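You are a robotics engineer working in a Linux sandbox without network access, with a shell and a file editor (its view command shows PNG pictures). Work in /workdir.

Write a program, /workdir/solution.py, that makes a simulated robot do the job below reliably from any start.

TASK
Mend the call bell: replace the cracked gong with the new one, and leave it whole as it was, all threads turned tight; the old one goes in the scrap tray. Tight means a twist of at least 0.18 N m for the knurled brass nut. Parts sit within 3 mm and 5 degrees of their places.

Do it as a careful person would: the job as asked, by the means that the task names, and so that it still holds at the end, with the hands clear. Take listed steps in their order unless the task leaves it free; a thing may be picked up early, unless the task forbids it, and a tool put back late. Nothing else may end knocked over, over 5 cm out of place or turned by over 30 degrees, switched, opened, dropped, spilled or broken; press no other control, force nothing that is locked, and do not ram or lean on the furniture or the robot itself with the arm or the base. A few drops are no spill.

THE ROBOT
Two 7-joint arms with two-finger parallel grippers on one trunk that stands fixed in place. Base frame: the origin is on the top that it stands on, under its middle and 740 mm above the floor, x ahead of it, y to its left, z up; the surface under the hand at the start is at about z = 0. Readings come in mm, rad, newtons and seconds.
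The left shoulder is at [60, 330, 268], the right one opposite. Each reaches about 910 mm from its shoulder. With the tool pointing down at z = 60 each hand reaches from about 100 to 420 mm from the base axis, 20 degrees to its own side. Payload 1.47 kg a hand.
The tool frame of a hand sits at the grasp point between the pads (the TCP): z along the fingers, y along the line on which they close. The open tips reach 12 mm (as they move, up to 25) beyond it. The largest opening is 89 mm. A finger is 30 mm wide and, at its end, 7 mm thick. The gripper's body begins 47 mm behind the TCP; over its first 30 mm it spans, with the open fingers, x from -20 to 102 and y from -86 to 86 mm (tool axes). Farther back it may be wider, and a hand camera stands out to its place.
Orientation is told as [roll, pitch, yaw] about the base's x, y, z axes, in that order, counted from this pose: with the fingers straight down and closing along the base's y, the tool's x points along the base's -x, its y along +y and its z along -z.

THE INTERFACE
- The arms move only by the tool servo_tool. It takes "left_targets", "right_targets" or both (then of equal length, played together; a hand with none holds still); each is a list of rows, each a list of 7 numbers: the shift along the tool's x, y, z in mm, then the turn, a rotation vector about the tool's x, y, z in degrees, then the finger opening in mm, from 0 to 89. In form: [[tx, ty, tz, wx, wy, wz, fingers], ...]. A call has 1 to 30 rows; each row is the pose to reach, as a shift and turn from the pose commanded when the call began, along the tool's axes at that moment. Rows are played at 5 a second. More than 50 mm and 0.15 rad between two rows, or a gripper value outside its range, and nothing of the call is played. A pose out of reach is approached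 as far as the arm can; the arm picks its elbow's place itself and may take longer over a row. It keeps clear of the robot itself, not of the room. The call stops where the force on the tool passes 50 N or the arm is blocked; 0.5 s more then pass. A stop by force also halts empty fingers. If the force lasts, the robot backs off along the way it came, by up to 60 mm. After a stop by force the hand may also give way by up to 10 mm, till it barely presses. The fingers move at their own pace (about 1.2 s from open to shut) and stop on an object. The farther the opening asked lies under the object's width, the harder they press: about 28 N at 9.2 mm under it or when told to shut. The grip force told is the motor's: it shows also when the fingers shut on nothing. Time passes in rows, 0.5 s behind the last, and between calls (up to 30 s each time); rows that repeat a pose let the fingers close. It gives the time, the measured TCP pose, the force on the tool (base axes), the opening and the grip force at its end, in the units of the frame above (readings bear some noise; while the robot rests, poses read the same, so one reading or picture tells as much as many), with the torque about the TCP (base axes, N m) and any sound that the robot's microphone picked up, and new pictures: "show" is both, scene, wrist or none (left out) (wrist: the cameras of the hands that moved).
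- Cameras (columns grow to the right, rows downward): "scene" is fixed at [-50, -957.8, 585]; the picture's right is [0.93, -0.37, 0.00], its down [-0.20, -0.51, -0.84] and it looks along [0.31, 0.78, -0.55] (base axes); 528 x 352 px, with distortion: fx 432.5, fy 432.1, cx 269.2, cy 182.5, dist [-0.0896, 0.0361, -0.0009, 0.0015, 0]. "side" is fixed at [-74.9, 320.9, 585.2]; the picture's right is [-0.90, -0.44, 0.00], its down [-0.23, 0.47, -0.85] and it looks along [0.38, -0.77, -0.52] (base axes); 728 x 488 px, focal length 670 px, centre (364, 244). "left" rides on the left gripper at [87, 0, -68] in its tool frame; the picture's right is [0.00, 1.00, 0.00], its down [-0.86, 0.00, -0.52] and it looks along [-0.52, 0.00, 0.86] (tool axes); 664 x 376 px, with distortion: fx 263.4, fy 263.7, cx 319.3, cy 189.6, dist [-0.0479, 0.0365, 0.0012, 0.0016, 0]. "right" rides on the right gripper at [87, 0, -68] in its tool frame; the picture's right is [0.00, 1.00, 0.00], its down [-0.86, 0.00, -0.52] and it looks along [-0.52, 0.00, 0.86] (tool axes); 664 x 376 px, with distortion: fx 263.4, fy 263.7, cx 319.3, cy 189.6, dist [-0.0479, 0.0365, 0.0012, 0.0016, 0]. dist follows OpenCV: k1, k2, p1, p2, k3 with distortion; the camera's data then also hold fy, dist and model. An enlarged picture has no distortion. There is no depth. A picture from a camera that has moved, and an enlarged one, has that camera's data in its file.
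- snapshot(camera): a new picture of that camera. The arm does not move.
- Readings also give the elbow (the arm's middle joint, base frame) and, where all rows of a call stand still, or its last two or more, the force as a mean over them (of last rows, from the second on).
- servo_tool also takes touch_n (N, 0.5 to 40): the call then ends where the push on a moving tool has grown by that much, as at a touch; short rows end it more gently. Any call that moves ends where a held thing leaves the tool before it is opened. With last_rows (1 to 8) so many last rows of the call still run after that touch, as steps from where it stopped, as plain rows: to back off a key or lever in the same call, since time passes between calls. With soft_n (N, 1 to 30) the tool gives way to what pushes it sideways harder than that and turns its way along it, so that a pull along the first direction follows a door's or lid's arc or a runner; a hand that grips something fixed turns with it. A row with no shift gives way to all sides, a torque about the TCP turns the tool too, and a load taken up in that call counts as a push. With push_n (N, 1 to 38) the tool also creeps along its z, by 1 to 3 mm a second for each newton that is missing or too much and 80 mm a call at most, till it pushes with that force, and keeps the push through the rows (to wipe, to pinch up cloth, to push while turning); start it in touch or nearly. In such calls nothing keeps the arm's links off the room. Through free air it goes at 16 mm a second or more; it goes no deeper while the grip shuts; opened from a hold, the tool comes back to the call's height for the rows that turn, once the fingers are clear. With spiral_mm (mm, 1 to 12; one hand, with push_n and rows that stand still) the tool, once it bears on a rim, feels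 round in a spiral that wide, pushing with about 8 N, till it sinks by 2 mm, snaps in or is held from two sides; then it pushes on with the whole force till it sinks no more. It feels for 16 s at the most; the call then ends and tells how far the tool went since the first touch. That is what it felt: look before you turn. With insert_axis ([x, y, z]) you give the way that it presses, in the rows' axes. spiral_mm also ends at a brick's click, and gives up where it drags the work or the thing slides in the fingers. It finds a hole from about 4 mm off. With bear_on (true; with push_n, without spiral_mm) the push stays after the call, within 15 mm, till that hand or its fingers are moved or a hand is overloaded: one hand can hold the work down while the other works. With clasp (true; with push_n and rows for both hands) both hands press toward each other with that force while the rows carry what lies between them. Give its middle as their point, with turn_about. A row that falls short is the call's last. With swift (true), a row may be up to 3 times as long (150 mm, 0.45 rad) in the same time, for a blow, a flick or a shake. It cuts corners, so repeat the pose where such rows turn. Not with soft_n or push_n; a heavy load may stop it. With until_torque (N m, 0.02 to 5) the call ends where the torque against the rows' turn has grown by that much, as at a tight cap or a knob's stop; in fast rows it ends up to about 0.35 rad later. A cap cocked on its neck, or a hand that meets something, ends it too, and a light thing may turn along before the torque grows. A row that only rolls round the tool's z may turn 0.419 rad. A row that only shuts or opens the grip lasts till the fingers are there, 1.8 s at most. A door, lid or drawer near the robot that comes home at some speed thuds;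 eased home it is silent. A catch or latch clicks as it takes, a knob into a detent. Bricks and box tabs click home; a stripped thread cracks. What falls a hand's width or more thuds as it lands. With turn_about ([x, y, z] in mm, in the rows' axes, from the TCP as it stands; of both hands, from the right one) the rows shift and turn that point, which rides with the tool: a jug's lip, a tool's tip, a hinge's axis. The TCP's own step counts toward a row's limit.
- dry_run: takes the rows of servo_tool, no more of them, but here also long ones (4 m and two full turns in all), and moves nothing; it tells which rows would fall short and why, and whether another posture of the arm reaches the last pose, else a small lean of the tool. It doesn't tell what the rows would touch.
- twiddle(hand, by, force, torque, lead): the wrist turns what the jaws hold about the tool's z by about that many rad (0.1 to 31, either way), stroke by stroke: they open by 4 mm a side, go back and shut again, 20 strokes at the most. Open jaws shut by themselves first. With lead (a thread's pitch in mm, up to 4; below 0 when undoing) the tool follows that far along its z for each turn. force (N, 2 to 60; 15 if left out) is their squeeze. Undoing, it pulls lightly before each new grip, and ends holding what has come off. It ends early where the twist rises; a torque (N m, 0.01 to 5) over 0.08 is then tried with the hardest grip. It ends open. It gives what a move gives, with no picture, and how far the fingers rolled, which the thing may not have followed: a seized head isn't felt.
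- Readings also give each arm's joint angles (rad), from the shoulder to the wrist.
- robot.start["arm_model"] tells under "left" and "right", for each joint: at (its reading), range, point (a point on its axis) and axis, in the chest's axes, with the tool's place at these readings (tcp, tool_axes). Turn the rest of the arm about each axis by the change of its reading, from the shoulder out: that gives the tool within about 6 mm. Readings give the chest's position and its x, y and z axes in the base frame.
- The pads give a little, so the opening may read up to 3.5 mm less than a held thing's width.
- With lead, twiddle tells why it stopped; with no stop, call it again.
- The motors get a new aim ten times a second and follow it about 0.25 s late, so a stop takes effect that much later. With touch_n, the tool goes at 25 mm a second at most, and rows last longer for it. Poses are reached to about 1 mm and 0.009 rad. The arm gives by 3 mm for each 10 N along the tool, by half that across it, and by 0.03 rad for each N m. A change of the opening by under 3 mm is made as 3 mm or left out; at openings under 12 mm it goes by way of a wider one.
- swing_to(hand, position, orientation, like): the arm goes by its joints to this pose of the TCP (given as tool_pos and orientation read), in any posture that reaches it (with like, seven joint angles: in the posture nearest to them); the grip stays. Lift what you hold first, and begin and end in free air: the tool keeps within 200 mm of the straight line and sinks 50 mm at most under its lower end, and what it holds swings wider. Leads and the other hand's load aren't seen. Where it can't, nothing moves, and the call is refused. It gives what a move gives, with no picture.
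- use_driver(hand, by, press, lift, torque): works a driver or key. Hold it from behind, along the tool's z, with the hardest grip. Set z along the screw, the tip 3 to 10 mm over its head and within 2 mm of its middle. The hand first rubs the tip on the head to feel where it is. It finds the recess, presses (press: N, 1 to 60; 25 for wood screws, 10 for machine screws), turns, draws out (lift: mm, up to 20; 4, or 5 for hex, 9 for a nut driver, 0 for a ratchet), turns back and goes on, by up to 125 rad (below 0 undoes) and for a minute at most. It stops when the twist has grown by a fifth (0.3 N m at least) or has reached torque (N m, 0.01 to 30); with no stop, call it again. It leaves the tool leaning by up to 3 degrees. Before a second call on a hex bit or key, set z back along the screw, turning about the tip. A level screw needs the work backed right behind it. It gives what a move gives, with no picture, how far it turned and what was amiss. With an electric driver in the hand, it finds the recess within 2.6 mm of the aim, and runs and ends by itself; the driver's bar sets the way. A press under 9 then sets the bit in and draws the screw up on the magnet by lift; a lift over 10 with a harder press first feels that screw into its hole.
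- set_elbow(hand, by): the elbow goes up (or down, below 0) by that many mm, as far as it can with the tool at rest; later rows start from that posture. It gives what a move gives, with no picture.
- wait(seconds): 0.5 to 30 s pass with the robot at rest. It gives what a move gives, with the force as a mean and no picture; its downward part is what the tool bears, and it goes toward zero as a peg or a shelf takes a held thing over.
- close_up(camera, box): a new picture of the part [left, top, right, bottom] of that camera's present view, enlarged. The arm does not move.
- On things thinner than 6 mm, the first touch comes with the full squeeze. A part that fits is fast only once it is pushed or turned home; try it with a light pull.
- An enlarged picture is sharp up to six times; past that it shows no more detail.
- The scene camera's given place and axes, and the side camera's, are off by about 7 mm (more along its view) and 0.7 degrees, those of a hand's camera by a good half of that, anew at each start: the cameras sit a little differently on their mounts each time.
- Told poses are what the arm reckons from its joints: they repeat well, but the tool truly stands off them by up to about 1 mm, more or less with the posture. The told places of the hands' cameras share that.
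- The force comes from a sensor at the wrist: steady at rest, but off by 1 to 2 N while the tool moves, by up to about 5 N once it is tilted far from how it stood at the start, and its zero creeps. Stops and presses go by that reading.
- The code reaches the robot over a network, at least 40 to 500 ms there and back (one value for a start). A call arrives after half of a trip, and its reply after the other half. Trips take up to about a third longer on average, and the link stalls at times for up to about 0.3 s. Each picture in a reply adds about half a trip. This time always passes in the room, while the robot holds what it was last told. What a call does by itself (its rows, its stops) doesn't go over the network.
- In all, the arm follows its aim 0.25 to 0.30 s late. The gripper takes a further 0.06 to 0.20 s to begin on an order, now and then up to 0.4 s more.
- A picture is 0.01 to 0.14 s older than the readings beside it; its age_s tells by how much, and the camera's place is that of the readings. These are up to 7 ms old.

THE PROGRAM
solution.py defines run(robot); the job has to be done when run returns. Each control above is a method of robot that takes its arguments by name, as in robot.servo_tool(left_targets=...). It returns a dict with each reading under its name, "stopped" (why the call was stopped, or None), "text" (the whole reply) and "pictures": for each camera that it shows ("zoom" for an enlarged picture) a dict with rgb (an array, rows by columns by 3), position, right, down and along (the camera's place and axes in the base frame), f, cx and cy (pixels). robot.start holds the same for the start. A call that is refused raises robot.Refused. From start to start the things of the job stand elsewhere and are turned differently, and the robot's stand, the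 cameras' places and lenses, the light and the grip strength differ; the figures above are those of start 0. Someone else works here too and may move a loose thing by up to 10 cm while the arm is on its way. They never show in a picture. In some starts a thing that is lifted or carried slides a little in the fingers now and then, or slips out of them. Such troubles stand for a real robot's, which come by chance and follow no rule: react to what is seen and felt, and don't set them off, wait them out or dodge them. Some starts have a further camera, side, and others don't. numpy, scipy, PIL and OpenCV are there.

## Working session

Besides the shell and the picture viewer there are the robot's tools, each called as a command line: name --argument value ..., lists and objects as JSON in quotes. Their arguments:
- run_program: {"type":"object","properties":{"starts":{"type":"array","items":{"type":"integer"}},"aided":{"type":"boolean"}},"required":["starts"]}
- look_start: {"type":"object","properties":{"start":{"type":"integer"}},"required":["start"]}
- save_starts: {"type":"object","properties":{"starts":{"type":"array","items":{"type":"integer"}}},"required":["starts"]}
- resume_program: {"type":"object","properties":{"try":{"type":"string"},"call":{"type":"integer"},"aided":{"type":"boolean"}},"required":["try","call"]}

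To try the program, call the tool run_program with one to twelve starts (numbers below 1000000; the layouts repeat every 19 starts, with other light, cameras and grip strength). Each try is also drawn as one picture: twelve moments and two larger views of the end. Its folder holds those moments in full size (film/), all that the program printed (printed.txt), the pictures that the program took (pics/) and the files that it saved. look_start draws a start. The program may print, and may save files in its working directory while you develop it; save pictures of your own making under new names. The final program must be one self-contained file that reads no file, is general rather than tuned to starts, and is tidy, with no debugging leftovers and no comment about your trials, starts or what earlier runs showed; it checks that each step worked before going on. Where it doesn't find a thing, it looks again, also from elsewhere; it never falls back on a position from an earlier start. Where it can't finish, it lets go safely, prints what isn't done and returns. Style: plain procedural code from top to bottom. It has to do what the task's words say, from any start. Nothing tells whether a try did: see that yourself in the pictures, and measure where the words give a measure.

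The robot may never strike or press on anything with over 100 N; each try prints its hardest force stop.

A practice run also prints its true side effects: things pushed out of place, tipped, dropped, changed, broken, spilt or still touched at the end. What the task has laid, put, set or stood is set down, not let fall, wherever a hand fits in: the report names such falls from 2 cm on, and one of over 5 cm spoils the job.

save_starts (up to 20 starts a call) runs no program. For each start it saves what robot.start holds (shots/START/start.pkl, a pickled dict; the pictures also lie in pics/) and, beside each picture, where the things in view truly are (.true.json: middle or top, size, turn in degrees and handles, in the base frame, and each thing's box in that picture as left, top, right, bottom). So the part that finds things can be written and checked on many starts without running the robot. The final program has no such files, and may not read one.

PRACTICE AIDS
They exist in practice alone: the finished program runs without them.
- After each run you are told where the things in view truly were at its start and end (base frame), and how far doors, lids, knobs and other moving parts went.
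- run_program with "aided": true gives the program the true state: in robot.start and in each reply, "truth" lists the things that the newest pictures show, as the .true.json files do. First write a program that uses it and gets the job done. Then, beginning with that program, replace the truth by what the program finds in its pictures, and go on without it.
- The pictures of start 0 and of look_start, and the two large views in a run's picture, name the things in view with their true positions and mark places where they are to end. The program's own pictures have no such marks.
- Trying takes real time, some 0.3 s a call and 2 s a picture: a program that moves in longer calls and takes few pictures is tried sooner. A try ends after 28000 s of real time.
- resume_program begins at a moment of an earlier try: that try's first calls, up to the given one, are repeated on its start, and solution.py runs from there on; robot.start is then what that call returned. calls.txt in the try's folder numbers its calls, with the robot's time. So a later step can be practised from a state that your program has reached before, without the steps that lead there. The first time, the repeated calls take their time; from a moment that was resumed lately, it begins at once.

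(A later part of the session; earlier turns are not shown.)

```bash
def high_way(job, pose):
    return [raised(pose_of(job, job["worker"]), TRAVEL_Z), raised(pose, TRAVEL_Z), np.array(pose)]


def travel(job, pose, opening=None):
    """Take the worker to a pose, over all that is on the table; a part is carried low."""
    hand = job["worker"]
    make_room(job, pose)
    here, way = pose_of(job, hand), high_way(job, pose)
    if job["held"] and max(abs(here[4]), abs(pose[4])) < 10:
        berth = PARTS[job["held"]["name"]]["width"] / 2 + 25
        way = [raised(point, max(PLUNGER_TOP + 38 - max(apart(point, job["bell"]) - berth, 0), CARRY_Z))
               for point in [here, *route(job, hand, [pose], step=25.0, turn=6.5)]] + way[-1:]
    go(job, hand, way, opening, pause=2)
E
cat > dev/m_vision.py <<'E'


# ---------------------------------------------------------------- reading pictures

def remounted(view, mount):
    """The view with its camera shifted and turned by a correction of its mount."""
    return {**view, "place": view["place"] + view["axes"] @ mount[:3],
            "axes": view["axes"] @ Rotation.from_rotvec(mount[3:], degrees=True).as_matrix()}


def view_of(picture, mount):
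    """A picture without distortion, in logarithmic tones, with its camera."""
    image = picture["rgb"]
    focal, middle = picture["f"], np.array([picture["cx"], picture["cy"]])
    if picture.get("dist") is not None:
        lens = np.array([[focal, 0, middle[0]], [0, picture["fy"], middle[1]], [0, 0, 1]])
        plain = lens.copy()
        plain[1, 1] = focal
        maps = cv2.initUndistortRectifyMap(lens, np.array(picture["dist"], float), None, plain,
                                           image.shape[1::-1], cv2.CV_32FC1)
        image = cv2.remap(image, *maps, cv2.INTER_LINEAR, borderMode=cv2.BORDER_REPLICATE)
    axes = np.column_stack([picture["right"], picture["down"], picture["along"]])
    view = {"tone": np.log(cv2.GaussianBlur(image.astype(np.float32), (0, 0), 1.0) + 12),
            "focal": focal, "middle": middle, "place": np.array(picture["position"]), "axes": axes}
    return remounted(view, mount)


def project(view, points):
    local = (points - view["place"]) @ view["axes"]
    return view["middle"] + view["focal"] * local[..., :2] / np.maximum(local[..., 2:], 1.0)


def scale_at(view, point):
    """Pixels to the mm."""
    return view["focal"] / max((point[:3] - view["place"]) @ view["axes"][:, 2], 1.0)


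def ray_through(view, pixel):
    ray = view["axes"] @ np.append((pixel - view["middle"]) / view["focal"], 1.0)
    return ray / np.linalg.norm(ray)


def shifted(view, point, pixels, normal):
    """Where a point gets to within a plane when its image shifts by so many pixels."""
    ray = ray_through(view, project(view, point) + pixels)
    return view["place"] + ray * ((point - view["place"]) @ normal) / (ray @ normal)


def sample(image, pixels, outside=0.0):
    return cv2.remap(image.astype(np.float32, copy=False), pixels.astype(np.float32), None,
                     cv2.INTER_LINEAR, borderValue=(outside,) * 3)


def outline(view, shape, pose):
    """The points of a part that form its outline, one for each of NORMALS."""
    points = solid(shape, pose, 3.0)
    return points[np.argmax(project(view, points) @ NORMALS.T, axis=0)]


def contrast(view, pixels):
    half = 0.75 * NORMALS[:, None]
    change = sample(view["tone"], pixels + half, np.nan) - sample(view["tone"], pixels - half, np.nan)
    return np.nan_to_num(np.linalg.norm(change, axis=2))


def edge_votes(view, shape, pose, reach):
    """Shifts of an outline by up to reach mm, and how well it lies on edges (0 to 1) at each."""
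    span = reach * scale_at(view, pose)
    steps = np.linspace(-span, span, min(2 * int(span / 1.5) + 3, 81))
    shifts = np.stack(np.meshgrid(steps, steps), axis=2).reshape(-1, 2)
    strength = contrast(view, project(view, outline(view, shape, pose))[:, None] + shifts)
    return shifts, np.sqrt(np.minimum(4 * strength, 1)).mean(axis=0)


def trace(view, shape, pose, reach, normal=UP, slack=0.03):
    """Fit a part's outline to the picture, moving its foot within a plane.

    share is how much of the outline was found, swell how much wider it is than it should be.
    """
    pose, scale = np.array(pose, float), scale_at(view, pose)
    shifts, votes = edge_votes(view, shape, pose, reach)
    pose[:3] = shifted(view, pose[:3], shifts[np.argmax(votes)], normal)
    terms, swell = np.column_stack([NORMALS, np.ones(len(NORMALS))]), 0.0
    for window in (0.8 + slack * SHAPES[shape][0][0], 0.8, 0.6):
        offsets = swell + np.linspace(-1, 1, 41) * max(window * scale, 2.5)
        points = outline(view, shape, pose) - pose[:3]
        pixels = project(view, pose[:3] + points)
        strength = contrast(view, pixels[:, None] + offsets[:, None] * NORMALS[:, None])
        peak = strength.max(axis=1)
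        crest = np.maximum(strength - 0.7 * peak[:, None], 0) + 1e-9
        gaps = crest @ offsets / crest.sum(axis=1)
        seen = (peak > 0.05) & (peak > 1.2 * strength[:, [0, -1]].max(axis=1))
        if seen.sum() < 12:
            return {"pose": pose, "share": 0.0, "swell": 0.0}
        fit = least_squares(lambda x: np.append((terms @ x - gaps)[seen], x[2]), np.zeros(3),
                            loss="soft_l1", f_scale=max(0.1 * scale, 0.3))
        pose[:3], swell = shifted(view, pose[:3], fit.x[:2], normal), fit.x[2]
    seen &= np.abs(terms @ fit.x - gaps) < max(0.5 * scale, 1.0)
    return {"pose": pose, "share": seen.mean(), "swell": swell / scale, "points": points[seen],
            "normals": NORMALS[seen], "edges": (pixels + gaps[:, None] * NORMALS)[seen]}


def colours(view):
    """Masks of the bare table and of the parts' colours, judged against the table's grey."""
    tone = view["tone"]
    smooth = cv2.GaussianBlur(tone, (0, 0), 1.2)
    slope = np.sqrt(sum(np.sum(part ** 2, axis=2) for part in np.gradient(smooth, axis=(0, 1))))
    regions, _ = ndimage.label(ndimage.binary_erosion(slope < 0.04))
    lit = tone[..., 1] > np.percentile(tone[..., 1], 35)
    warmth = tone[..., 0] - tone[..., 2]
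    tint = tone - np.median(tone[lit & (warmth <= np.percentile(warmth[lit], 70))], axis=0)
    red, green, blue = np.moveaxis(tint, 2, 0)
    table = np.zeros(red.shape, bool)
    for label in np.flatnonzero(np.bincount(regions.ravel())[1:] > 0.005 * red.size) + 1:
        region = regions == label
        if abs(np.median((red - blue)[region])) < 0.08 and np.median(green[region]) > -0.5:
            table |= region
    table = ndimage.binary_dilation(table, iterations=3)
    around = cv2.morphologyEx(green, cv2.MORPH_CLOSE, np.ones((151, 151), np.uint8))
    crimson = (red - green > 0.35) & (red - green > 2 * (green - blue))
    brass = (green - blue > 0.35) & (red - green > 0.05) & (red - green < 0.7 * (green - blue))
    glare = (tone[..., 0] > np.log(255)) & ~table & ~crimson
    return {"table": table, "red": crimson, "brass": brass | glare,
            "dark": (green < around - 0.3) & ~crimson & ~brass & ~table,
            "cream": (red - blue > 0.08) & (green - blue < 0.35) & (green > -0.4) & ~crimson & ~table}


def ground(centre, span, cell, height):
    """A square grid of points on a level."""
    steps = np.arange(-span, span + cell / 2, cell)
    x, y = np.meshgrid(centre[0] + steps, centre[1] + steps)
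    return np.stack([x, y, np.full(x.shape, height)], axis=2)


def spot(views, shape, colour, centre, span, heights=(7.0,), crowded=0.0):
    """Patches of a part's colour and size, as (score, point), the best first.

    crowded is what is left of the score when no bare table lies round the patch.
    """
    radius = SHAPES[shape][0][0]
    points = np.array([ground(centre, span, radius / 8, height) for height in heights])
    distance = np.linalg.norm(ground([0, 0], 16, 1.0, 0.0), axis=2) / 8
    disc, ring = distance <= 0.9, np.abs(distance - 1.25 - 5 / radius) <= 0.15
    score = np.zeros(points.shape[:3])
    for view in views:
        masks = colours(view)
        for level, pixels in zip(score, project(view, points)):
            inside, beyond, bare = (
                cv2.filter2D(sample(masks[mask], pixels), -1, kernel / kernel.sum()).clip(0, 1)
                for mask, kernel in ((colour, disc), (colour, ring), ("table", ring)))
            level += np.maximum(inside - beyond, 0) * np.maximum(np.sqrt(bare), crowded)
    peaks = (score == ndimage.maximum_filter(score, 17)) & (score > 0.2)
    return sorted(zip(score[peaks], points[peaks]), key=lambda peak: -peak[0])


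def spot_bell(views, centre, span):
    """The dark disc with brass over its middle on which the views agree best, or None."""
    found = []
    for source, view in enumerate(views):
        masks = colours(view)
        to_brass = ndimage.distance_transform_edt(~(masks["brass"] | masks["red"]))
        for score, point in spot([view], "base", "dark", centre, span)[:6]:
            nut = np.append(point[:2], 58.0)
            gap = sample(to_brass, project(view, nut)[None, None], 1e3)[0, 0] / scale_at(view, nut)
            found.append((score * (1.0 if gap < 15 else 0.3), point[:2], source))
    votes = [0.01 * own + sum(max([score ** 2 for score, other, source in found
                                   if source == index and apart(other, place) < 45], default=0)
                              for index in range(len(views)))
             for own, place, _ in found]
    return found[np.argmax(votes)][1] if max(votes, default=0) > 0.15 else None


def spot_tray(view, centre, span):
    """The corners of the red tray's rim, or None."""
    points = ground(centre, span, 1.5, 30.0)
    red = sample(colours(view)["red"], project(view, points)) > 0.5
    blobs, count = ndimage.label(ndimage.binary_opening(red, iterations=2))
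    for label in range(1, count + 1):
        box = cv2.minAreaRect(points[blobs == label][:, :2].astype(np.float32))
        filled = np.sum(blobs == label) * 1.5 ** 2 / max(box[1][0] * box[1][1], 1.0)
        if min(box[1]) > 105 and max(box[1]) < 165 and filled > 0.6:
            return cv2.boxPoints(box).astype(float)
    return None


def calibrate(views, bell):
    """The error of the hand camera's mount and the bell's place, from views all round it."""
    spread = np.array([3, 3, 4, 0.3, 0.3, 0.3])
    centres = [project(view, trace(view, "base", upright(bell, 0), 18, slack=0.06)["pose"][:3])
               for view in views]

    def centre_misfit(x):
        foot = np.append(x[6:], 0)
        return np.concatenate([x[:6] / spread] + [
            2 * (project(remounted(view, x[:6]), foot) - centre) / scale_at(view, foot)
            for view, centre in zip(views, centres)])

    def edge_misfit(x, traces):
        misfits = [x[:6] / spread]
        for view, height, seen in traces:
            foot = np.append(x[6:], height)
            gaps = project(remounted(view, x[:6]), foot + seen["points"]) - seen["edges"]
            misfits.append(1.25 * np.sum(gaps * seen["normals"], axis=1) / scale_at(view, foot))
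        return np.concatenate(misfits)

    fit = least_squares(centre_misfit, np.append(np.zeros(6), bell))
    for _ in range(3):
        mount, bell = fit.x[:6], fit.x[6:]
        traces = [(view, height, trace(remounted(view, mount), shape, upright(bell, height), 1.5))
                  for view in views for shape, height in (("base", 0.0), ("cap", 71.0))]
        traces = [entry for entry in traces if entry[2]["share"] > 0.4]
        need(len(traces) >= len(views), "the bell's outline is unclear")
        fit = least_squares(edge_misfit, fit.x, args=(traces,))
    print("CALIB", round(np.std(fit.fun[6:]) / 1.25, 2), np.round([e[2]["share"] for e in traces], 2))  # DEV
    need(np.std(fit.fun[6:]) < 0.9, "the views of the bell disagree")
    return fit.x[:6], fit.x[6:]


def match_lie(views, name, middle, lie, reach):
    """How well the views show a part with that (azimuth, tilt), and where its middle is then."""
    part = PARTS[name]
    score, across, origins = 0.0, [], []
    for view in views:
        axis = -attitude(*lie)[:, 2]
        facing = axis @ (view["place"] - middle) / np.linalg.norm(view["place"] - middle)
        pose = np.array([*(middle - axis * part["height"] / 2), *lie])
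        if name in REVERSIBLE and facing < 0:
            pose = np.array([*on_axis(pose, part["height"]), lie[0], lie[1] + 180])
        shifts, votes = edge_votes(view, part["shape"], pose, reach)
        if facing < -0.3 or (facing > 0.3 and name != "cap"):
            votes = votes + 0.4 * (edge_votes(view, part["shape"] + " bore", pose, reach)[1] - 0.6)
        ray = ray_through(view, project(view, middle) + shifts[np.argmax(votes)])
        score += votes.max() / len(views)
        across.append(np.eye(3) - np.outer(ray, ray))
        origins.append(across[-1] @ view["place"])
    return score, np.linalg.lstsq(np.vstack(across), np.concatenate(origins), rcond=None)[0], lie


def fit_lie(views, name, middle):
    """The pose of a part that may lie any way up near that point, or None if it is not there."""
    part = PARTS[name]
    lies = [(azimuth, tilt) for tilt in range(0, 91 if name in REVERSIBLE else 181, 15)
            for azimuth in np.linspace(0, 360, int(24 * heading(tilt)[1]) + 1, endpoint=False)]
    for reach, change in ((8, 7.0), (3, 3.5), (2, 2.0), (2, 0.0)):
        score, middle, lie = max((match_lie(views, name, middle, lie, reach) for lie in lies),
                                 key=lambda match: match[0])
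        downs = [attitude(*lie) @ [np.radians(change) * a, np.radians(change) * b, 1]
                 for a in (-1, 0, 1) for b in (-1, 0, 1)]
        lies = [(bearing(down), bearing([-down[2], np.hypot(*down[:2])])) for down in downs]
    pose = np.array([*(middle + attitude(*lie)[:, 2] * part["height"] / 2), *lie])
    traces = [trace(view, part["shape"], pose, 2) for view in views]
    print("LIE", name, round(score, 2), pose.round(1), np.round([(t["share"], t["swell"]) for t in traces], 2).tolist())  # DEV
    if sum(seen["share"] > 0.6 and abs(seen["swell"]) < 0.6 for seen in traces) < 2:
        return None
    if abs(wrap(4 * pose[4])) < 4 * 7:
        pose[4] = 90 * round(pose[4] / 90)
        pose[:3] += middle - on_axis(pose, part["height"] / 2)
    return pose
E
cat > dev/m_job.py <<'E'


# ---------------------------------------------------------------- room for the hands

def hand_points(opening, spacing=13.0):
    """Points that fill the fingers, the gripper, its camera and the wrist (tool axes)."""
    half, tip = opening / 2, tip_length(opening)
    boxes = [(-15, 15, half, half + 7, tip - 16, tip), (-15, 15, half, half + 14, tip - 45, tip - 16),
             (-15, 15, half, half + 42, -70, tip - 48), (-22, 22, 0, 50, -85, -47),
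             (-37, 37, 0, 50, -150, -88), (-58, -30, 0, 20, -130, -87), (40, 102, 0, 14, -92, -55),
             (-45, 45, 0, 45, -290, -160)]
    points = np.vstack([
        np.stack(np.meshgrid(*[np.linspace(low, high, int((high - low) / spacing) + 2)
                               for low, high in np.reshape(box, (3, 2))]), axis=3).reshape(-1, 3)
        for box in boxes])
    return np.vstack([points, points * [1, -1, 1]])


def in_tray(job, places, margin):
    """Whether the places lie within the tray's rim, by that margin."""
    sides = np.diff(job["tray"][:3], axis=0)
    lengths = np.linalg.norm(sides, axis=1)
    offsets = np.abs((places[..., :2] - job["tray"].mean(axis=0)) @ sides.T) / lengths
    return np.all(offsets < lengths / 2 - margin, axis=-1)


def map_clutter(job, views):
    """Points for all that is neither bare table nor part of the job; the wider, the higher."""
    points = ground(job["bell"], 480, 5.0, 0.0)
    bare = np.any([sample(colours(view)["table"], project(view, points)) > 0.5 for view in views], axis=0)
    bare |= np.linalg.norm(points[..., :2] - job["bell"], axis=2) < 62
    bare |= np.linalg.norm(points - job["loose"]["new gong"][:3], axis=2) < 42
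    bare |= in_tray(job, points, -15)
    depth = 5.0 * ndimage.distance_transform_edt(~bare)
    return np.vstack([points[~bare & (5 + 1.5 * depth >= z) & (1.5 * depth < z + 60)] + z * UP
                      for z in range(2, 260, 10)])


def obstacles(job, loose, extra=()):
    """A search tree of the clutter, the tray, the loose parts named and further points."""
    rim = np.linspace(job["tray"], np.roll(job["tray"], 1, axis=0), 30).reshape(-1, 2)
    points = [job["clutter"], *extra]
    points += [np.column_stack([rim, np.full(len(rim), z)]) for z in (2, 10, 20, 30)]
    points += [solid(PARTS[name]["shape"], job["loose"][name]) for name in loose]
    return cKDTree(np.vstack(points))


def bell_points(job):
    shapes = [("base", 0), ("post", 0)] + [(PARTS[name]["shape"], z) for name, z in job["post"].items()]
    return np.vstack([solid(shape, upright(job["bell"], z)) for shape, z in shapes])


def clearance(tree, points, pose):
    placed = pose[:3] + points @ attitude(*pose[3:]).T
    return min(tree.query(placed, distance_upper_bound=30)[0].min(), 30)


def setback(job, pose):
    """A cost for each earlier try near this pose that did not work."""
    return 25 * sum(np.all(np.abs(pose - tried) < [12, 12, 12, 14, 6]) for tried in job["tried"])


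def best_pose(job, options, tree, points, wish, least):
    """The reachable one of (cost, pose) with the lowest cost; too little room adds to that."""
    hand = job["worker"]
    queue = [(cost + setback(job, pose), index, False) for index, (cost, pose) in enumerate(options)]
    heapq.heapify(queue)
    asked = 0
    while queue and asked < 60:
        cost, index, roomy = heapq.heappop(queue)
        pose = options[index][1]
        if roomy:
            make_room(job, pose)
            if in_reach(job, hand, high_way(job, pose)):
                print("CHOSE", round(cost, 1), pose.round(1), round(clearance(tree, points, pose), 1))  # DEV
                return pose
            asked += 1
            continue
        angle, fingers = arm_bearing(job, hand, pose), attitude(*pose[3:])[:2, 2]
        cramped = apart(pose[:2] - 250 * fingers, shoulder(job, hand)) < 212
        wrist_straight = fingers @ heading(angle) > 0.43
        if not cramped and not wrist_straight and abs(pose[3] - angle) < ROLL_LIMIT + 10:
            room = clearance(tree, points, pose)
            if room > least:
                heapq.heappush(queue, (cost + max(wish - room, 0) + 12 / room, index, True))
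    need(False, "the hand finds no room within reach")


def azimuths_at(job, place, spacing=15):
    """The azimuths that the worker's wrist allows over a place."""
    return arm_bearing(job, job["worker"], place) + np.arange(-ROLL_LIMIT, ROLL_LIMIT + 1, spacing)


# ---------------------------------------------------------------- looking for things

def wide_view(job):
    hand = job["worker"]
    return view_of(job["robot"].snapshot(camera=hand)["pictures"][hand], job["mount"])


def close_view(job, point, radius):
    """An enlarged view from the worker's camera of all within that radius of a point."""
    hand, start = job["worker"], {"now": job["robot"].start}
    view = view_of(start["now"]["pictures"][hand], job["mount"])
    in_tool = (point - reading(job, hand, "tool_pos")) @ tool_axes(job, hand)
    as_at_start = reading(start, hand, "tool_pos") + tool_axes(start, hand) @ in_tool
    size = np.array(view["tone"].shape[1::-1])
    half = np.clip(radius * scale_at(view, as_at_start), 32, size[1] / 2)
    middle = np.clip(project(view, as_at_start), half, size - half)
    box = [int(v) for v in (*(middle - half), *(middle + half))]
    return view_of(job["robot"].close_up(camera=hand, box=box)["pictures"]["zoom"], job["mount"])


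def lookouts(job, place):
    """Take the worker's camera to high places on several sides of a place, one after another."""
    hand = job["worker"]
    centre = shoulder(job, hand)
    angle = np.clip(arm_bearing(job, hand, place) * outward(hand), -55, 100) * outward(hand)
    over = centre + np.clip(apart(place, centre), 215, 330) * heading(angle)
    side = 1 if pose_of(job, hand)[3] > angle else -1
    for height, roll, tilt in ((280, 110 * side, 0), (320, 0, 25), (280, -110 * side, 0)):
        travel(job, [*over, height, angle + roll, tilt], 89)
        yield


def find_bell(job):
    """Find the bell with all cameras, draw the arms in and give each its role."""
    robot = job["robot"]
    views = [view_of(picture, job["mount"]) for picture in robot.start["pictures"].values()]
    for angle in (None, 10, 60):
        for hand in ("left", "right"):
            pose = pose_of(job, hand)
            rest = rest_pose(job, hand, angle * outward(hand) if angle else arm_bearing(job, hand, pose))
            go(job, hand, [raised(pose, rest[2]), rest + [0, 0, 0, 0, 20]], 89, pause=1)
            views.append(view_of(robot.snapshot(camera=hand)["pictures"][hand], job["mount"]))
            go(job, hand, [rest], HOLD_OPENING)
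        job["bell"] = spot_bell(views, [300, 0], 750)
        if job["bell"] is not None:
            job["worker"], job["holder"] = ("right", "left") if job["bell"][1] < 0 else ("left", "right")
            return
    need(False, "the bell is not in sight")


def respot_bell(job, view):
    """Find the bell anew in a wide view, or else from the lookouts."""
    place = spot_bell([view], job["bell"], 170)
    if place is None:
        place = spot_bell([wide_view(job) for _ in lookouts(job, job["bell"])], job["bell"], 300)
    need(place is not None, "the bell is not in sight")
    job["bell"] = place


def check_bell(job, share):
    """Measure the bell's place from where the worker is; return whether it was seen there."""
    view = close_view(job, np.append(job["bell"], 30.0), 68)
    seen = trace(view, "base", upright(job["bell"], 0), 9)
    print("BELL", seen["pose"][:2].round(2), round(seen["share"], 2), round(seen["swell"], 2))  # DEV
    if seen["share"] < share or abs(seen["swell"]) > 1:
        return False
    job["bell"] = seen["pose"][:2]
    return True


def hover_over_bell(job, azimuth, opening=None):
    for _ in range(3):
        travel(job, [*job["bell"], TRAVEL_Z, azimuth, 0], opening)
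        if check_bell(job, 0.5):
            return
        respot_bell(job, wide_view(job))
    need(False, "the bell's outline is unclear")


def find_tray(job):
    for place in (job["tray"].mean(axis=0), job["bell"]):
        for _ in lookouts(job, place):
            corners = spot_tray(wide_view(job), place, 400)
            if corners is not None:
                job["tray"] = corners
                return
    need(False, "the scrap tray is not in sight")


def search_places(job, first):
    """A place, and then places all round the worker's shoulder."""
    hand = job["worker"]
    return [first] + [shoulder(job, hand) + 330 * heading(angle * outward(hand)) for angle in (0, -55, 70)]


def locate(job, name):
    """Search for a part, on the table and on the bell, and note how it lies."""
    part = PARTS[name]
    refuted = [pose for pose in job["loose"].values()]
    for place in search_places(job, job["last seen"].get(name, job["bell"])):
        views = [wide_view(job) for _ in lookouts(job, place)]
        patches = (spot(views, part["shape"], part["colour"], place, 480, crowded=0.4)
                   + spot(views, part["shape"], part["colour"], job["bell"], 45 + part["width"],
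                          np.arange(17.0, 90, 10), crowded=0.9))
        print("PATCHES", [(round(s, 2), p.round().tolist()) for s, p in sorted(patches, key=lambda p: -p[0])[:5]])  # DEV
        for _, point in sorted(patches, key=lambda patch: -patch[0])[:4]:
            if any(np.linalg.norm(point - other[:3]) < 14 for other in refuted):
                continue
            pose = fit_lie([close_view(job, point, 70) for _ in lookouts(job, point)], name, point)
            if pose is None:
                refuted.append(point)
                continue
            floor = TRAY_FLOOR if in_tray(job, pose, 10) else 0.0
            gap = solid(part["shape"], pose)[:, 2].min() - floor
            if gap < 5 or (pose[4] % 90 == 0 and apart(pose, job["bell"]) > 50 and gap < 10):
                pose[2] -= gap
            if apart(pose, job["bell"]) < 4 and pose[4] < 15:
                job["post"][name] = pose[2]
            else:
                job["loose"][name] = pose
            return
    need(False, f"the {name} is not in sight")


def see_loose(job, name, reach):
    """Measure a loose part's place anew; forget it, and return False, if it is not there."""
    part, pose = PARTS[name], job["loose"].pop(name)
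    view = close_view(job, on_axis(pose, part["height"] / 2), part["width"] / 2 + reach + 10)
    seen = trace(view, part["shape"], pose, reach)
    print("SEEN", name, seen["pose"].round(2), round(seen["share"], 2), round(seen["swell"], 2))  # DEV
    job["last seen"][name] = pose
    if seen["share"] > 0.55 and abs(seen["swell"]) < 0.9:
        job["loose"][name] = seen["pose"]
    return name in job["loose"]


def see_on_post(job, name):
    """Measure the top part's height on the post; forget it, and return False, if it is not there."""
    part, pose = PARTS[name], upright(job["bell"], job["post"].pop(name))
    view = close_view(job, on_axis(pose, part["height"] / 2), part["width"] / 2 + 16)
    facing = np.append(heading(pose_of(job, job["worker"])[3]), 0)
    seen = trace(view, part["shape"], pose, 6, normal=facing)
    print("POST", name, (seen["pose"] - upright(job["bell"], part["seat"]))[:3].round(2), round(seen["share"], 2), round(seen["swell"], 2))  # DEV
    job["last seen"][name] = pose
    if seen["share"] > 0.4 and abs(seen["swell"]) < 0.9 and apart(seen["pose"], pose) < 3:
        job["post"][name] = seen["pose"][2]
    return name in job["post"]


def survey(job):
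    """Calibrate the worker's camera on the bell, and map what stands round it."""
    wide, close = [], []
    job["mount"] = np.zeros(6)
    for _ in lookouts(job, job["bell"]):
        wide.append(wide_view(job))
        place = spot_bell(wide[-1:], job["bell"], 170)
        job["bell"] = job["bell"] if place is None else place
        close.append(close_view(job, np.append(job["bell"], 25.0), 68))
    angle = arm_bearing(job, job["worker"], job["bell"])
    side = 1 if pose_of(job, job["worker"])[3] > angle else -1
    for roll in (120, 0, -120):
        travel(job, [*job["bell"], 140, angle + roll * side, 0])
        respot_bell(job, wide_view(job))
        close.append(close_view(job, np.append(job["bell"], 25.0), 68))
    job["mount"], job["bell"] = calibrate(close, job["bell"])
    wide = [remounted(view, job["mount"]) for view in wide]
    for place in search_places(job, job["bell"])[1:] + [None]:
        trays = [spot_tray(view, job["bell"], 480) for view in wide]
        trays = [corners for corners in trays if corners is not None]
        if trays:
            break
        need(place is not None, "the scrap tray is not in sight")
        wide += [wide_view(job) for _ in lookouts(job, place)]
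    job["tray"] = max(trays, key=lambda corners: cv2.contourArea(corners.astype(np.float32)))
    gongs = spot(wide, "gong", "brass", job["bell"], 450, heights=(10.0,))
    if gongs and gongs[0][0] > 1.2:
        job["loose"]["new gong"] = upright(gongs[0][1], 0)
    else:
        locate(job, "new gong")
    job["clutter"] = map_clutter(job, wide)
    print("SURVEY", job["mount"].round(2), job["bell"].round(2), job["loose"], [round(g[0], 2) for g in gongs[:3]], job["tray"].mean(axis=0))  # DEV


# ---------------------------------------------------------------- holding the base down

def holding_pose(job, lane, back, height):
    """The holder lying toward the bell, its lower finger corners that far before the post."""
    corner = np.append(job["bell"] - back * heading(lane), height)
    tcp = corner + attitude(lane, HOLD_TILT) @ [15, 0, -tip_length(HOLD_OPENING)]
    return np.array([*tcp, lane, HOLD_TILT])


def lane_room(job, lane, loose):
    tree, points = obstacles(job, loose), hand_points(HOLD_OPENING, 9.0)
    return [min(clearance(tree, points, holding_pose(job, azimuth, back, height))
                for back, height in ((10, 11), (20, 11), (45, 35))) for azimuth in lane]


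def choose_lane(job, loose):
    """Choose the way along which the holder comes to the bell; return the room that it has."""
    holder, skews = job["holder"], np.arange(18, 55, 3)
    lanes = arm_bearing(job, holder, job["bell"]) - skews * outward(holder)
    rooms = lane_room(job, lanes, loose)
    costs = [setback(job, holding_pose(job, lane, 0, 0)) / 5 for lane in lanes]
    best = np.argmax(np.minimum(rooms, 14) - 0.05 * np.abs(skews - 27) - costs)
    angle = arm_bearing(job, job["worker"], job["bell"])
    job["lane"] = lanes[best]
    job["azimuth"] = angle + np.clip(wrap(lanes[best] - angle), -ROLL_LIMIT, ROLL_LIMIT)
    print("LANE", np.round(rooms, 1).tolist(), skews[best], round(job["lane"]), round(job["azimuth"]))  # DEV
    return rooms[best]


def step_aside(job):
    travel(job, [*(job["bell"] + 60 * heading(job["lane"])), 200, job["azimuth"], 0])


def hold_base(job, back, force):
    """Press the base on the table with the holder's fingers, one on each side of the gong."""
    hand = job["holder"]
    if job["way back"]:
        return
    choose_lane(job, job["loose"])
    hover_over_bell(job, job["azimuth"], 80)
    step_aside(job)
    lane = job["lane"]
    job["tried"].append(holding_pose(job, lane, 0, 0))
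    pan = -outward(hand) * np.radians(arm_bearing(job, hand, job["bell"]))
    low = posture_for(job, hand, holding_pose(job, lane, 60, 100),
                      np.array([pan, 0.3, 0, 2.2, 2.4, 0.7, -2.6]))
    # The wrist is turned over by its joints, high up: a straight move would swing the elbow out.
    for joints in ([low[0], -0.6, 0, 2.8, 0, 0.3, 0], [low[0], -0.6, 0, 2.8, low[4], 0.3, low[6]], low):
        job["way back"].append(reading(job, hand, "joint angles"))
        swing(job, hand, joints)
    need(check_bell(job, 0.35), "the bell has moved")
    go(job, hand, [holding_pose(job, lane, 50, 55)], HOLD_OPENING, step=15)
    go(job, hand, [holding_pose(job, lane, 45, 35), holding_pose(job, lane, back, 22)],
       step=5, pause=2, touch_n=6)
    idle = reading(job, hand, "force")
    target = holding_pose(job, lane, back, 4)
    touched = move(job, hand, [target], step=1.5, touch_n=3)
    need(touched and pose_of(job, hand)[2] - target[2] < 13, "the holding hand missed the base")
    for _ in range(9):
        push = reading(job, hand, "force") - idle
        if abs(push[2] - force) < 1.5 and np.linalg.norm(push[:2]) < 3:
            break
        job["opening"][hand] = float(reading(job, hand, "gripper_width"))
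        nudge(job, hand, [*(0.2 * push[:2]), np.clip(0.6 * (push[2] - force), -5, 5)])
    need(reading(job, hand, "force")[2] - idle[2] > 0.6 * force, "the base is not held down")
    job["tried"].pop()


def release_base(job):
    hand = job["holder"]
    if not job["way back"]:
        return
    step_aside(job)
    pose = pose_of(job, hand)
    if pose[2] < 110:
        back = np.array([*-heading(pose[3]), 0, 0, 0])
        move(job, hand, [raised(pose, pose[2] + 25)], HOLD_OPENING + 6, step=5)
        move(job, hand, [raised(pose + 35 * back, 70), raised(pose + 45 * back, 122)], step=15)
    while job["way back"]:
        swing(job, hand, job["way back"][-1])
        job["way back"].pop()


# ---------------------------------------------------------------- taking and setting down

def grasp_pose(name, lie, azimuth, tilt=0.0, aside=0.0):
    """The hand with its pads on a part's straight wall and its tips just clear of what is below."""
    part = PARTS[name]
    point = on_axis(lie, 5.0)
    point[2] = max(solid(part["shape"], lie, 30.0)[:, 2].min(), point[2] - 9)
    along = np.clip(aside - 0.75 * tilt, -11, 11)
    point[2] += 2.2 + 0.8 * (15 + along * np.sign(tilt)) * abs(heading(tilt)[1])
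    return np.array([*(point - attitude(azimuth, tilt) @ [along, 0, tip_length(part["width"])]), azimuth, tilt])


def tilt_to_right(name, lie, azimuth, tilt):
    """The tilt of the hand that sets a part upright when it was taken at this azimuth and tilt."""
    righting = tilt - lie[4] * np.sign(heading(azimuth - lie[3])[0])
    return wrap(2 * righting) / 2 if name in (*REVERSIBLE, "cracked gong") else wrap(righting)


def note_held(job, name, lie):
    """Remember where the part is in the hand."""
    hand = job["worker"]
    pose = pose_of(job, hand)
    middle = (on_axis(lie, PARTS[name]["height"] / 2) - pose[:3]) @ tool_axes(job, hand) * [1, 0, 1]
    square = lie[4] == 0 and abs(pose[4]) < 3
    job["held"] = dict(name=name, middle=middle, square=square and abs(middle[0]) < 1.5,
                       tilt=0.0 if square else tilt_to_right(name, lie, *pose[3:]))
    job["loose"].pop(name, None)
    job["post"].pop(name, None)
    print("HELD", job["held"])  # DEV


def held_pose(job):
    hand, held = job["worker"], job["held"]
    pose = pose_of(job, hand) - [0, 0, 0, 0, held["tilt"]]
    pose[:3] += tool_axes(job, hand) @ held["middle"]
    return np.array([*on_axis(pose, -PARTS[held["name"]]["height"] / 2), *pose[3:]])


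def lift(job):
    """Lift the held part straight up, near the post till it is over the plunger."""
    hand, name = job["worker"], job["held"]["name"]
    pose = pose_of(job, hand)
    near_post = apart(pose, job["bell"]) < PARTS[name]["width"] / 2 + 20
    height = max(PLUNGER_TOP + 33, pose[2]) if near_post else pose[2] + 8
    need(not feel_to(job, hand, height, 5, 6), f"the {name} does not lift off")


def pick_up(job, name):
    """Take a loose part; return False, with the hand clear, if it is not where it was."""
    hand, part, lie = job["worker"], PARTS[name], job["loose"][name]
    opening = part["width"] + FINGER_PLAY
    azimuths = lie[3] + np.arange(-360, 361, 180) if lie[4] % 180 else azimuths_at(job, lie)
    options = []
    for azimuth in azimuths:
        for tilt in (0, -8, 8, -16, 16, -24, 24, -36, 36, 54):
            righting = tilt_to_right(name, lie, azimuth, tilt)
            cost = 0.02 * abs(azimuth - pose_of(job, hand)[3]) + 0.4 * abs(tilt)
            cost += 2 * max(righting - 54, -36 - righting, 0)
            options += [(cost + abs(aside), grasp_pose(name, lie, azimuth, tilt, aside))
                        for aside in ((0,) if tilt else (0, -8, 8))]
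    tree = obstacles(job, set(job["loose"]) - {name}, [bell_points(job)])
    grasp = best_pose(job, options, tree, hand_points(opening), 12, 0.8) - lie
    job["tried"].append(lie + grasp)
    travel(job, raised(lie + grasp, max(TRAVEL_Z, (lie + grasp)[2] + 45)), opening)
    if not see_loose(job, name, 9):
        return False
    pose = job["loose"][name] + grasp
    go(job, hand, [raised(pose, pose[2] + 40 if apart(pose, job["bell"]) > 80 else TRAVEL_Z)])
    go(job, hand, [pose], step=5, pause=2, touch_n=4)
    if not see_loose(job, name, 4):
        feel_to(job, hand, pose[2] + 40, 5, 10)
        return False
    settle(job, hand, job["loose"][name] + grasp)
    need(abs(set_fingers(job, hand, 0) - part["width"]) < 2.5, f"the fingers did not close on the {name}")
    note_held(job, name, job["loose"][name])
    lift(job)
    job["tried"].pop()
    return True


def placing_pose(job, place, floor, azimuth):
    """The hand that stands the held part on a level, upright or else on its side."""
    held, part = job["held"], PARTS[job["held"]["name"]]
    tilt = min((held["tilt"] + turn for turn in range(-180, 181, 90)),
               key=lambda tilt: abs(tilt - 9) + 0.4 * abs(tilt - held["tilt"]))
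    tilt = np.clip(tilt, -36, 54)
    lie = np.array([0, 0, 0, azimuth, tilt - held["tilt"]])
    height = on_axis(lie, part["height"] / 2)[2] - solid(part["shape"], lie, 180.0)[:, 2].min()
    middle = np.array([place[0], place[1], floor + height])
    return np.array([*(middle - attitude(azimuth, tilt) @ held["middle"]), azimuth, tilt])


def let_go(job):
    """Open the fingers and draw the hand straight up."""
    hand = job["worker"]
    job["held"] = None
    width = reading(job, hand, "gripper_width")
    if width > job["opening"][hand] + 3:
        set_fingers(job, hand, width + 13)
    pose = pose_of(job, hand)
    go(job, hand, [raised(pose, TRAVEL_Z)], step=20, pause=2)


def set_down(job, pose, floor):
    """Lower the held part till it stands; return whether it is then seen standing upright."""
    hand, name = job["worker"], job["held"]["name"]
    job["tried"].append(pose)
    travel(job, raised(pose, pose[2] + 38))
    touched = feel_to(job, hand, pose[2] + 10, 5, 3) or feel_to(job, hand, pose[2] - 8, 1.5, 2)
    need(touched and pose_of(job, hand)[2] - pose[2] < 12, f"the {name} came down on something else")
    job["loose"][name] = upright(held_pose(job), floor)
    let_go(job)
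    job["tried"].pop()
    return see_loose(job, name, 7)


def park(job):
    """Set the held part on a free spot near the bell, out of the holder's lane."""
    hand, held = job["worker"], job["held"]
    part, here = PARTS[held["name"]], pose_of(job, hand)
    lane = holding_pose(job, job["lane"], 15, 12)
    holder = lane[:3] + hand_points(HOLD_OPENING) @ attitude(*lane[3:]).T
    tree = obstacles(job, job["loose"], [bell_points(job), holder])
    in_hand = (solid(part["shape"], held_pose(job)) - here[:3]) @ tool_axes(job, hand)
    points = np.vstack([hand_points(part["width"] + FINGER_PLAY), in_hand])
    stance = placing_pose(job, [0, 0], 0, 0)
    topples = abs(stance[4] - held["tilt"]) > 30
    options = []
    for distance in range(85, 240, 15):
        for angle in range(-100, 101, 10) if job["way back"] else range(0, 360, 10):
            place = job["bell"] + distance * heading(job["lane"] + angle)
            if apart(place, shoulder(job, hand)) < 222:
                continue
            for azimuth in azimuths_at(job, place, 30):
                across = abs(abs(azimuth - arm_bearing(job, hand, place)) - 90)
                if (topples and across > 1) or (job["way back"] and abs(wrap(azimuth - job["lane"])) > 45):
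                    continue
                cost = 0.05 * (distance + apart(place, here)) + 0.06 * abs(azimuth - here[3])
                options.append((cost, np.array([*(place + stance[0] * heading(azimuth)), stance[2],
                                                azimuth, stance[4]])))
    return set_down(job, best_pose(job, options, tree, points, 26, 6), 0.0)


# ---------------------------------------------------------------- taking the bell apart

def grip_on_post(job, name, azimuth):
    """Close the fingers on a part on the post; return the wrist's force and twist before that."""
    hand, part = job["worker"], PARTS[name]
    job["opening"][hand] = part["width"] + FINGER_PLAY
    pose = grasp_pose(name, upright(job["bell"], job["post"][name]), azimuth)
    go(job, hand, [raised(pose, pose_of(job, hand)[2])], pause=2)
    go(job, hand, [pose], step=5, pause=2, touch_n=5)
    need(check_bell(job, 0.3) and apart(job["bell"], pose) < 3, "the bell has moved")
    settle(job, hand, np.array([*job["bell"], *pose[2:]]))
    idle = reading(job, hand, "force"), reading(job, hand, "ft_torque")[2]
    need(abs(set_fingers(job, hand, 0) - part["width"]) < 2, f"the fingers did not close on the {name}")
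    return idle


def pull_cap(job):
    hand = job["worker"]
    hold_base(job, 10, 18)
    hover_over_bell(job, job["azimuth"], PARTS["cap"]["width"] + FINGER_PLAY)
    idle, _ = grip_on_post(job, "cap", job["azimuth"])
    start, height = pose_of(job, hand)[2], job["post"]["cap"]
    for _ in range(12):
        nudge(job, hand, 2 * UP, rows=2)
        if pose_of(job, hand)[2] > start + 7:
            break
    need(reading(job, hand, "gripper_width") > 15, "the fingers slid off the cap")
    need(idle[2] - reading(job, hand, "force")[2] < 6, "the cap does not come off")
    note_held(job, "cap", upright(job["bell"], height + pose_of(job, hand)[2] - start))


def turn_nut(job, step, limit):
    """Turn the nut by one stroke or up to a twist; return the greatest twist on the way."""
    hand, greatest = job["worker"], 0.0
    _, idle = grip_on_post(job, "nut", job["azimuth"] + 18 * np.sign(step))
    for _ in range(36 // abs(step)):
        nudge(job, hand, roll=step, rows=2)
        greatest = max(greatest, np.sign(step) * (reading(job, hand, "ft_torque")[2] - idle))
        if greatest > limit:
            break
    set_fingers(job, hand, PARTS["nut"]["width"] + FINGER_PLAY)
    print("TWIST", round(greatest, 3))  # DEV
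    return greatest


def unscrew_nut(job):
    hand, opening = job["worker"], PARTS["nut"]["width"] + FINGER_PLAY
    hold_base(job, 20, 14)
    hover_over_bell(job, job["azimuth"], opening)
    need(any(turn_nut(job, -6, 0.6) < 0.1 for _ in range(5)), "the nut does not come loose")
    release_base(job)
    hover_over_bell(job, job["azimuth"], opening)
    grip_on_post(job, "nut", job["azimuth"])
    under_tcp = pose_of(job, hand)[2] - job["post"]["nut"]
    stopped = None
    while not stopped and pose_of(job, hand)[2] - under_tcp < THREAD_START + 5:
        stopped = call(job, "twiddle", hand=hand, by=-31, force=25, lead=-THREAD_PITCH)["stopped"]
    need("come off" in (stopped or ""), "the nut does not come off")
    note_held(job, "nut", upright(pose_of(job, hand), pose_of(job, hand)[2] - under_tcp))


def fetch(job, name):
    """Get a part into the hand, wherever it is."""
    for _ in range(4):
        if name in job["post"]:
            hover_over_bell(job, job["azimuth"], PARTS[name]["width"] + FINGER_PLAY)
            if not see_on_post(job, name):
                continue
            if job["post"][name] < PARTS[name]["seat"] + (3.5 if "gong" in name or name == "collar" else 1):
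                job["post"][name] = PARTS[name]["seat"]
            if name == "cap":
                pull_cap(job)
            elif name == "nut":
                unscrew_nut(job)
            else:
                grip_on_post(job, name, job["azimuth"])
                note_held(job, name, upright(job["bell"], job["post"][name]))
            job["held"]["square"] = False
            lift(job)
            return
        release_base(job)
        if name not in job["loose"]:
            locate(job, name)
        if name in job["loose"] and pick_up(job, name):
            return
    need(False, f"the {name} is not where it was seen")


def put_aside(job, name):
    """Stand a part upright on a free spot; one that lies wrongly takes several turns of the hand."""
    for _ in range(5):
        fetch(job, name)
        if park(job):
            return
    need(False, f"the {name} does not stand upright")


def clear_lane(job):
    """Move loose parts away if they leave the holder no way to the bell."""
    if choose_lane(job, job["loose"]) > 7:
        return
    room = choose_lane(job, [])
    for name in list(job["loose"]):
        if name != "cracked gong" and lane_room(job, [job["lane"]], [name])[0] < min(room, 7):
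            put_aside(job, name)


def scrap_gong(job):
    hand, name = job["worker"], "cracked gong"
    find_tray(job)
    fetch(job, name)
    middle = job["tray"].mean(axis=0)
    options = [(0.03 * abs(azimuth - pose_of(job, hand)[3]), placing_pose(job, middle, TRAY_FLOOR, azimuth))
               for azimuth in azimuths_at(job, middle)]
    tree = obstacles(job, job["loose"], [bell_points(job)])
    pose = best_pose(job, options, tree, hand_points(PARTS[name]["width"] + FINGER_PLAY), 10, 0.5)
    if not set_down(job, pose, TRAY_FLOOR):
        locate(job, name)
    find_tray(job)
    need(name in job["loose"] and in_tray(job, job["loose"][name], 26), "the cracked gong is not in the tray")


# ---------------------------------------------------------------- putting the bell together

def held_square(job):
    """Whether the picture shows the held part where the fingers took it."""
    hand, held = job["worker"], job["held"]
    part, pose = PARTS[held["name"]], held_pose(job)
    view = close_view(job, on_axis(pose, part["height"] / 2), part["width"] / 2 + 14)
    seen = trace(view, part["shape"], pose, 3)
    slide = (seen["pose"] - pose)[:3] @ tool_axes(job, hand)
    print("INHAND", held["name"], slide.round(2), round(seen["share"], 2), round(seen["swell"], 2))  # DEV
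    if seen["share"] < 0.5 or np.linalg.norm(slide) > 1.8:
        return False
    held["middle"] = held["middle"] + slide * [0.5, 1, 0]
    return True


def thread_on(job, name, height):
    """Take a part squarely and lower it over the post till its foot is at that height."""
    hand = job["worker"]
    for _ in range(6):
        fetch(job, name)
        if job["held"]["square"]:
            break
        park(job)
    need(job["held"], f"the {name} cannot be taken squarely")
    angle = arm_bearing(job, hand, job["bell"])
    azimuth = np.clip(pose_of(job, hand)[3], angle - ROLL_LIMIT, angle + ROLL_LIMIT)
    travel(job, placing_pose(job, job["bell"], PLUNGER_TOP + 12, azimuth))
    if not check_bell(job, 0.35):
        respot_bell(job, wide_view(job))
        need(False, "the bell has moved")
    need(held_square(job), f"the {name} has slid in the fingers")
    settle(job, hand, placing_pose(job, job["bell"], PLUNGER_TOP + 4, azimuth))
    target = placing_pose(job, job["bell"], height, azimuth)
    feel_to(job, hand, target[2] - 4, 2, 3)
    for _ in range(2):
        print("LANDED", name, (pose_of(job, hand) - target)[:3].round(2))  # DEV
        if pose_of(job, hand)[2] > target[2] + 1.3:
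            nudge(job, hand, push_n=8, spiral_mm=3)
    need(pose_of(job, hand)[2] < target[2] + 2, f"the {name} does not go down the post")
    job["post"][name] = height
    job["held"] = None


def check_seated(job, name, tolerance):
    let_go(job)
    angle = arm_bearing(job, job["worker"], job["bell"])
    azimuth = np.clip(pose_of(job, job["worker"])[3], angle - ROLL_LIMIT, angle + ROLL_LIMIT)
    hover_over_bell(job, azimuth, PARTS[name]["width"] + FINGER_PLAY)
    need(see_on_post(job, name) and abs(job["post"][name] - PARTS[name]["seat"]) < tolerance,
         f"the {name} is not on its seat")
    job["post"][name] = PARTS[name]["seat"]


def fit_loose(job, name):
    thread_on(job, name, PARTS[name]["seat"])
    check_seated(job, name, 3.5)


def screw_nut(job):
    hand = job["worker"]
    thread_on(job, "nut", THREAD_START)
    left = (THREAD_START - PARTS["nut"]["seat"] + 1) / THREAD_PITCH * 2 * np.pi
    while left > 0.5:
        reply = call(job, "twiddle", hand=hand, by=min(left, 31), force=25, lead=THREAD_PITCH, torque=0.08)
        left = 0 if reply["stopped"] else left - max(float(reply["fingers rolled"]), 1)
    check_seated(job, "nut", 1.5)


def tighten_nut(job):
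    clear_lane(job)
    hold_base(job, 20, 11)
    hover_over_bell(job, job["azimuth"], PARTS["nut"]["width"] + FINGER_PLAY)
    firm = 0
    for _ in range(8):
        firm += turn_nut(job, 3, TWIST_AIM) > TWIST_LEAST
        if firm == 2:
            break
    release_base(job)
    need(firm == 2, "the nut is not tight")


def fit_cap(job):
    """Set the cap on the plunger and press it home with the shut finger tips."""
    hand = job["worker"]
    job["snapped"] = False
    thread_on(job, "cap", PARTS["cap"]["seat"] + 1)
    check_seated(job, "cap", 3)
    top = PARTS["cap"]["seat"] + PARTS["cap"]["height"] + tip_length(0)
    set_fingers(job, hand, 0)
    settle(job, hand, np.array([*job["bell"], top + 7, pose_of(job, hand)[3], 0]))
    idle = reading(job, hand, "force")
    feel_to(job, hand, top - 2, 1, 4)
    for _ in range(15):
        push = reading(job, hand, "force") - idle
        if job["snapped"] or push[2] > 38 or pose_of(job, hand)[2] < top - 6:
            break
        nudge(job, hand, [*(0.12 * push[:2]), -1.5], rows=2)
    nudge(job, hand, 20 * UP, rows=3)
    need(job["snapped"], "the cap does not snap home")
    check_seated(job, "cap", 1.5)


# ---------------------------------------------------------------- the job

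def free_hands(job):
    """Put down what the worker holds and get both hands clear of the bell."""
    hand = job["worker"]
    if not hand:
        return
    try:
        if job["held"]:
            lift(job)
            park(job)
    except (RuntimeError, job["robot"].Refused):
        if job["held"]:
            job["last seen"][job["held"]["name"]] = pose_of(job, hand)
            job["held"] = None
            feel_to(job, hand, 20, 4, 3)
    let_go(job)
    release_base(job)


def attempt(job, step, *arguments):
    """Do a step; return whether it worked."""
    try:
        step(job, *arguments)
        return True
    except (RuntimeError, job["robot"].Refused) as trouble:
        print(f"Trouble: {trouble}.")
        dev_trouble(job)  # DEV
        return False


def withdraw(job):
    hand = job["worker"]
    if hand:
        travel(job, rest_pose(job, hand, arm_bearing(job, hand, job["bell"])))


def run(robot):
    job = {
        "robot": robot, "now": dict(robot.start), "arms": robot.start["arm_model"],
        "worker": None, "holder": None, "opening": {"left": 89, "right": 89}, "mount": np.zeros(6),
        "post": {name: part["seat"] for name, part in PARTS.items() if name != "new gong"},
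        "loose": {}, "held": None, "last seen": {}, "tried": [], "way back": [], "snapped": False,
    }
    steps = [
        ("find the bell", find_bell),
        ("survey the table", survey),
        ("clear the way to the bell", clear_lane),
        ("take off the cap", put_aside, "cap"),
        ("take off the nut", put_aside, "nut"),
        ("take off the collar", put_aside, "collar"),
        ("put the cracked gong in the scrap tray", scrap_gong),
        ("fit the new gong", fit_loose, "new gong"),
        ("fit the collar", fit_loose, "collar"),
        ("screw on the nut", screw_nut),
        ("tighten the nut", tighten_nut),
        ("press on the cap", fit_cap),
    ]
    for index, (_, *step) in enumerate(steps):
        if dev_step(job, index, step[0], step[1:]): continue  # DEV
        for _ in range(6):
            if attempt(job, *step):
                break
            attempt(job, free_hands)
        else:
            attempt(job, withdraw)
            print("Not done: " + "; ".join(left[0] for left in steps[index:]) + ".")
            return
    attempt(job, withdraw)
    print("The bell is mended and the cracked gong is in the scrap tray.")
E
python3 - <<'E'
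s=open('dev/log.py').read()
s=s.replace("('TROUBLE', 'DONE', 'Not', 'The bell', 'Trying')","('Trouble', 'Not', 'The bell')")
s=s.replace("pose_of({'now': r}, h)","pose_of({'now': r, 'arms': self.start['arm_model']}, h)")
s=s.replace("for c in ('scene', job.get('worker', 'right')): job['robot'].snapshot(camera=c)","""for c in ('scene', job.get('worker') or 'right'): job['robot'].snapshot(camera=c)
    job['troubles'] = job.get('troubles', 0) + 1
    if job['troubles'] > 7: raise SystemExit""")
s=s.replace("""    _run(Logged(robot))""","""    try: _run(Logged(robot))
    except SystemExit: pass""")
s=s.replace("""'|', ex[:330])""","""'|', ex.replace('; the commanded pose is now the measured one', '')[:330])""")
open('dev/log.py','w').write(s)
E
./build.sh; python3 -m pyflakes solution.py 2>/dev/null | head; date
```

```text
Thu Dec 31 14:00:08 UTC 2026
```

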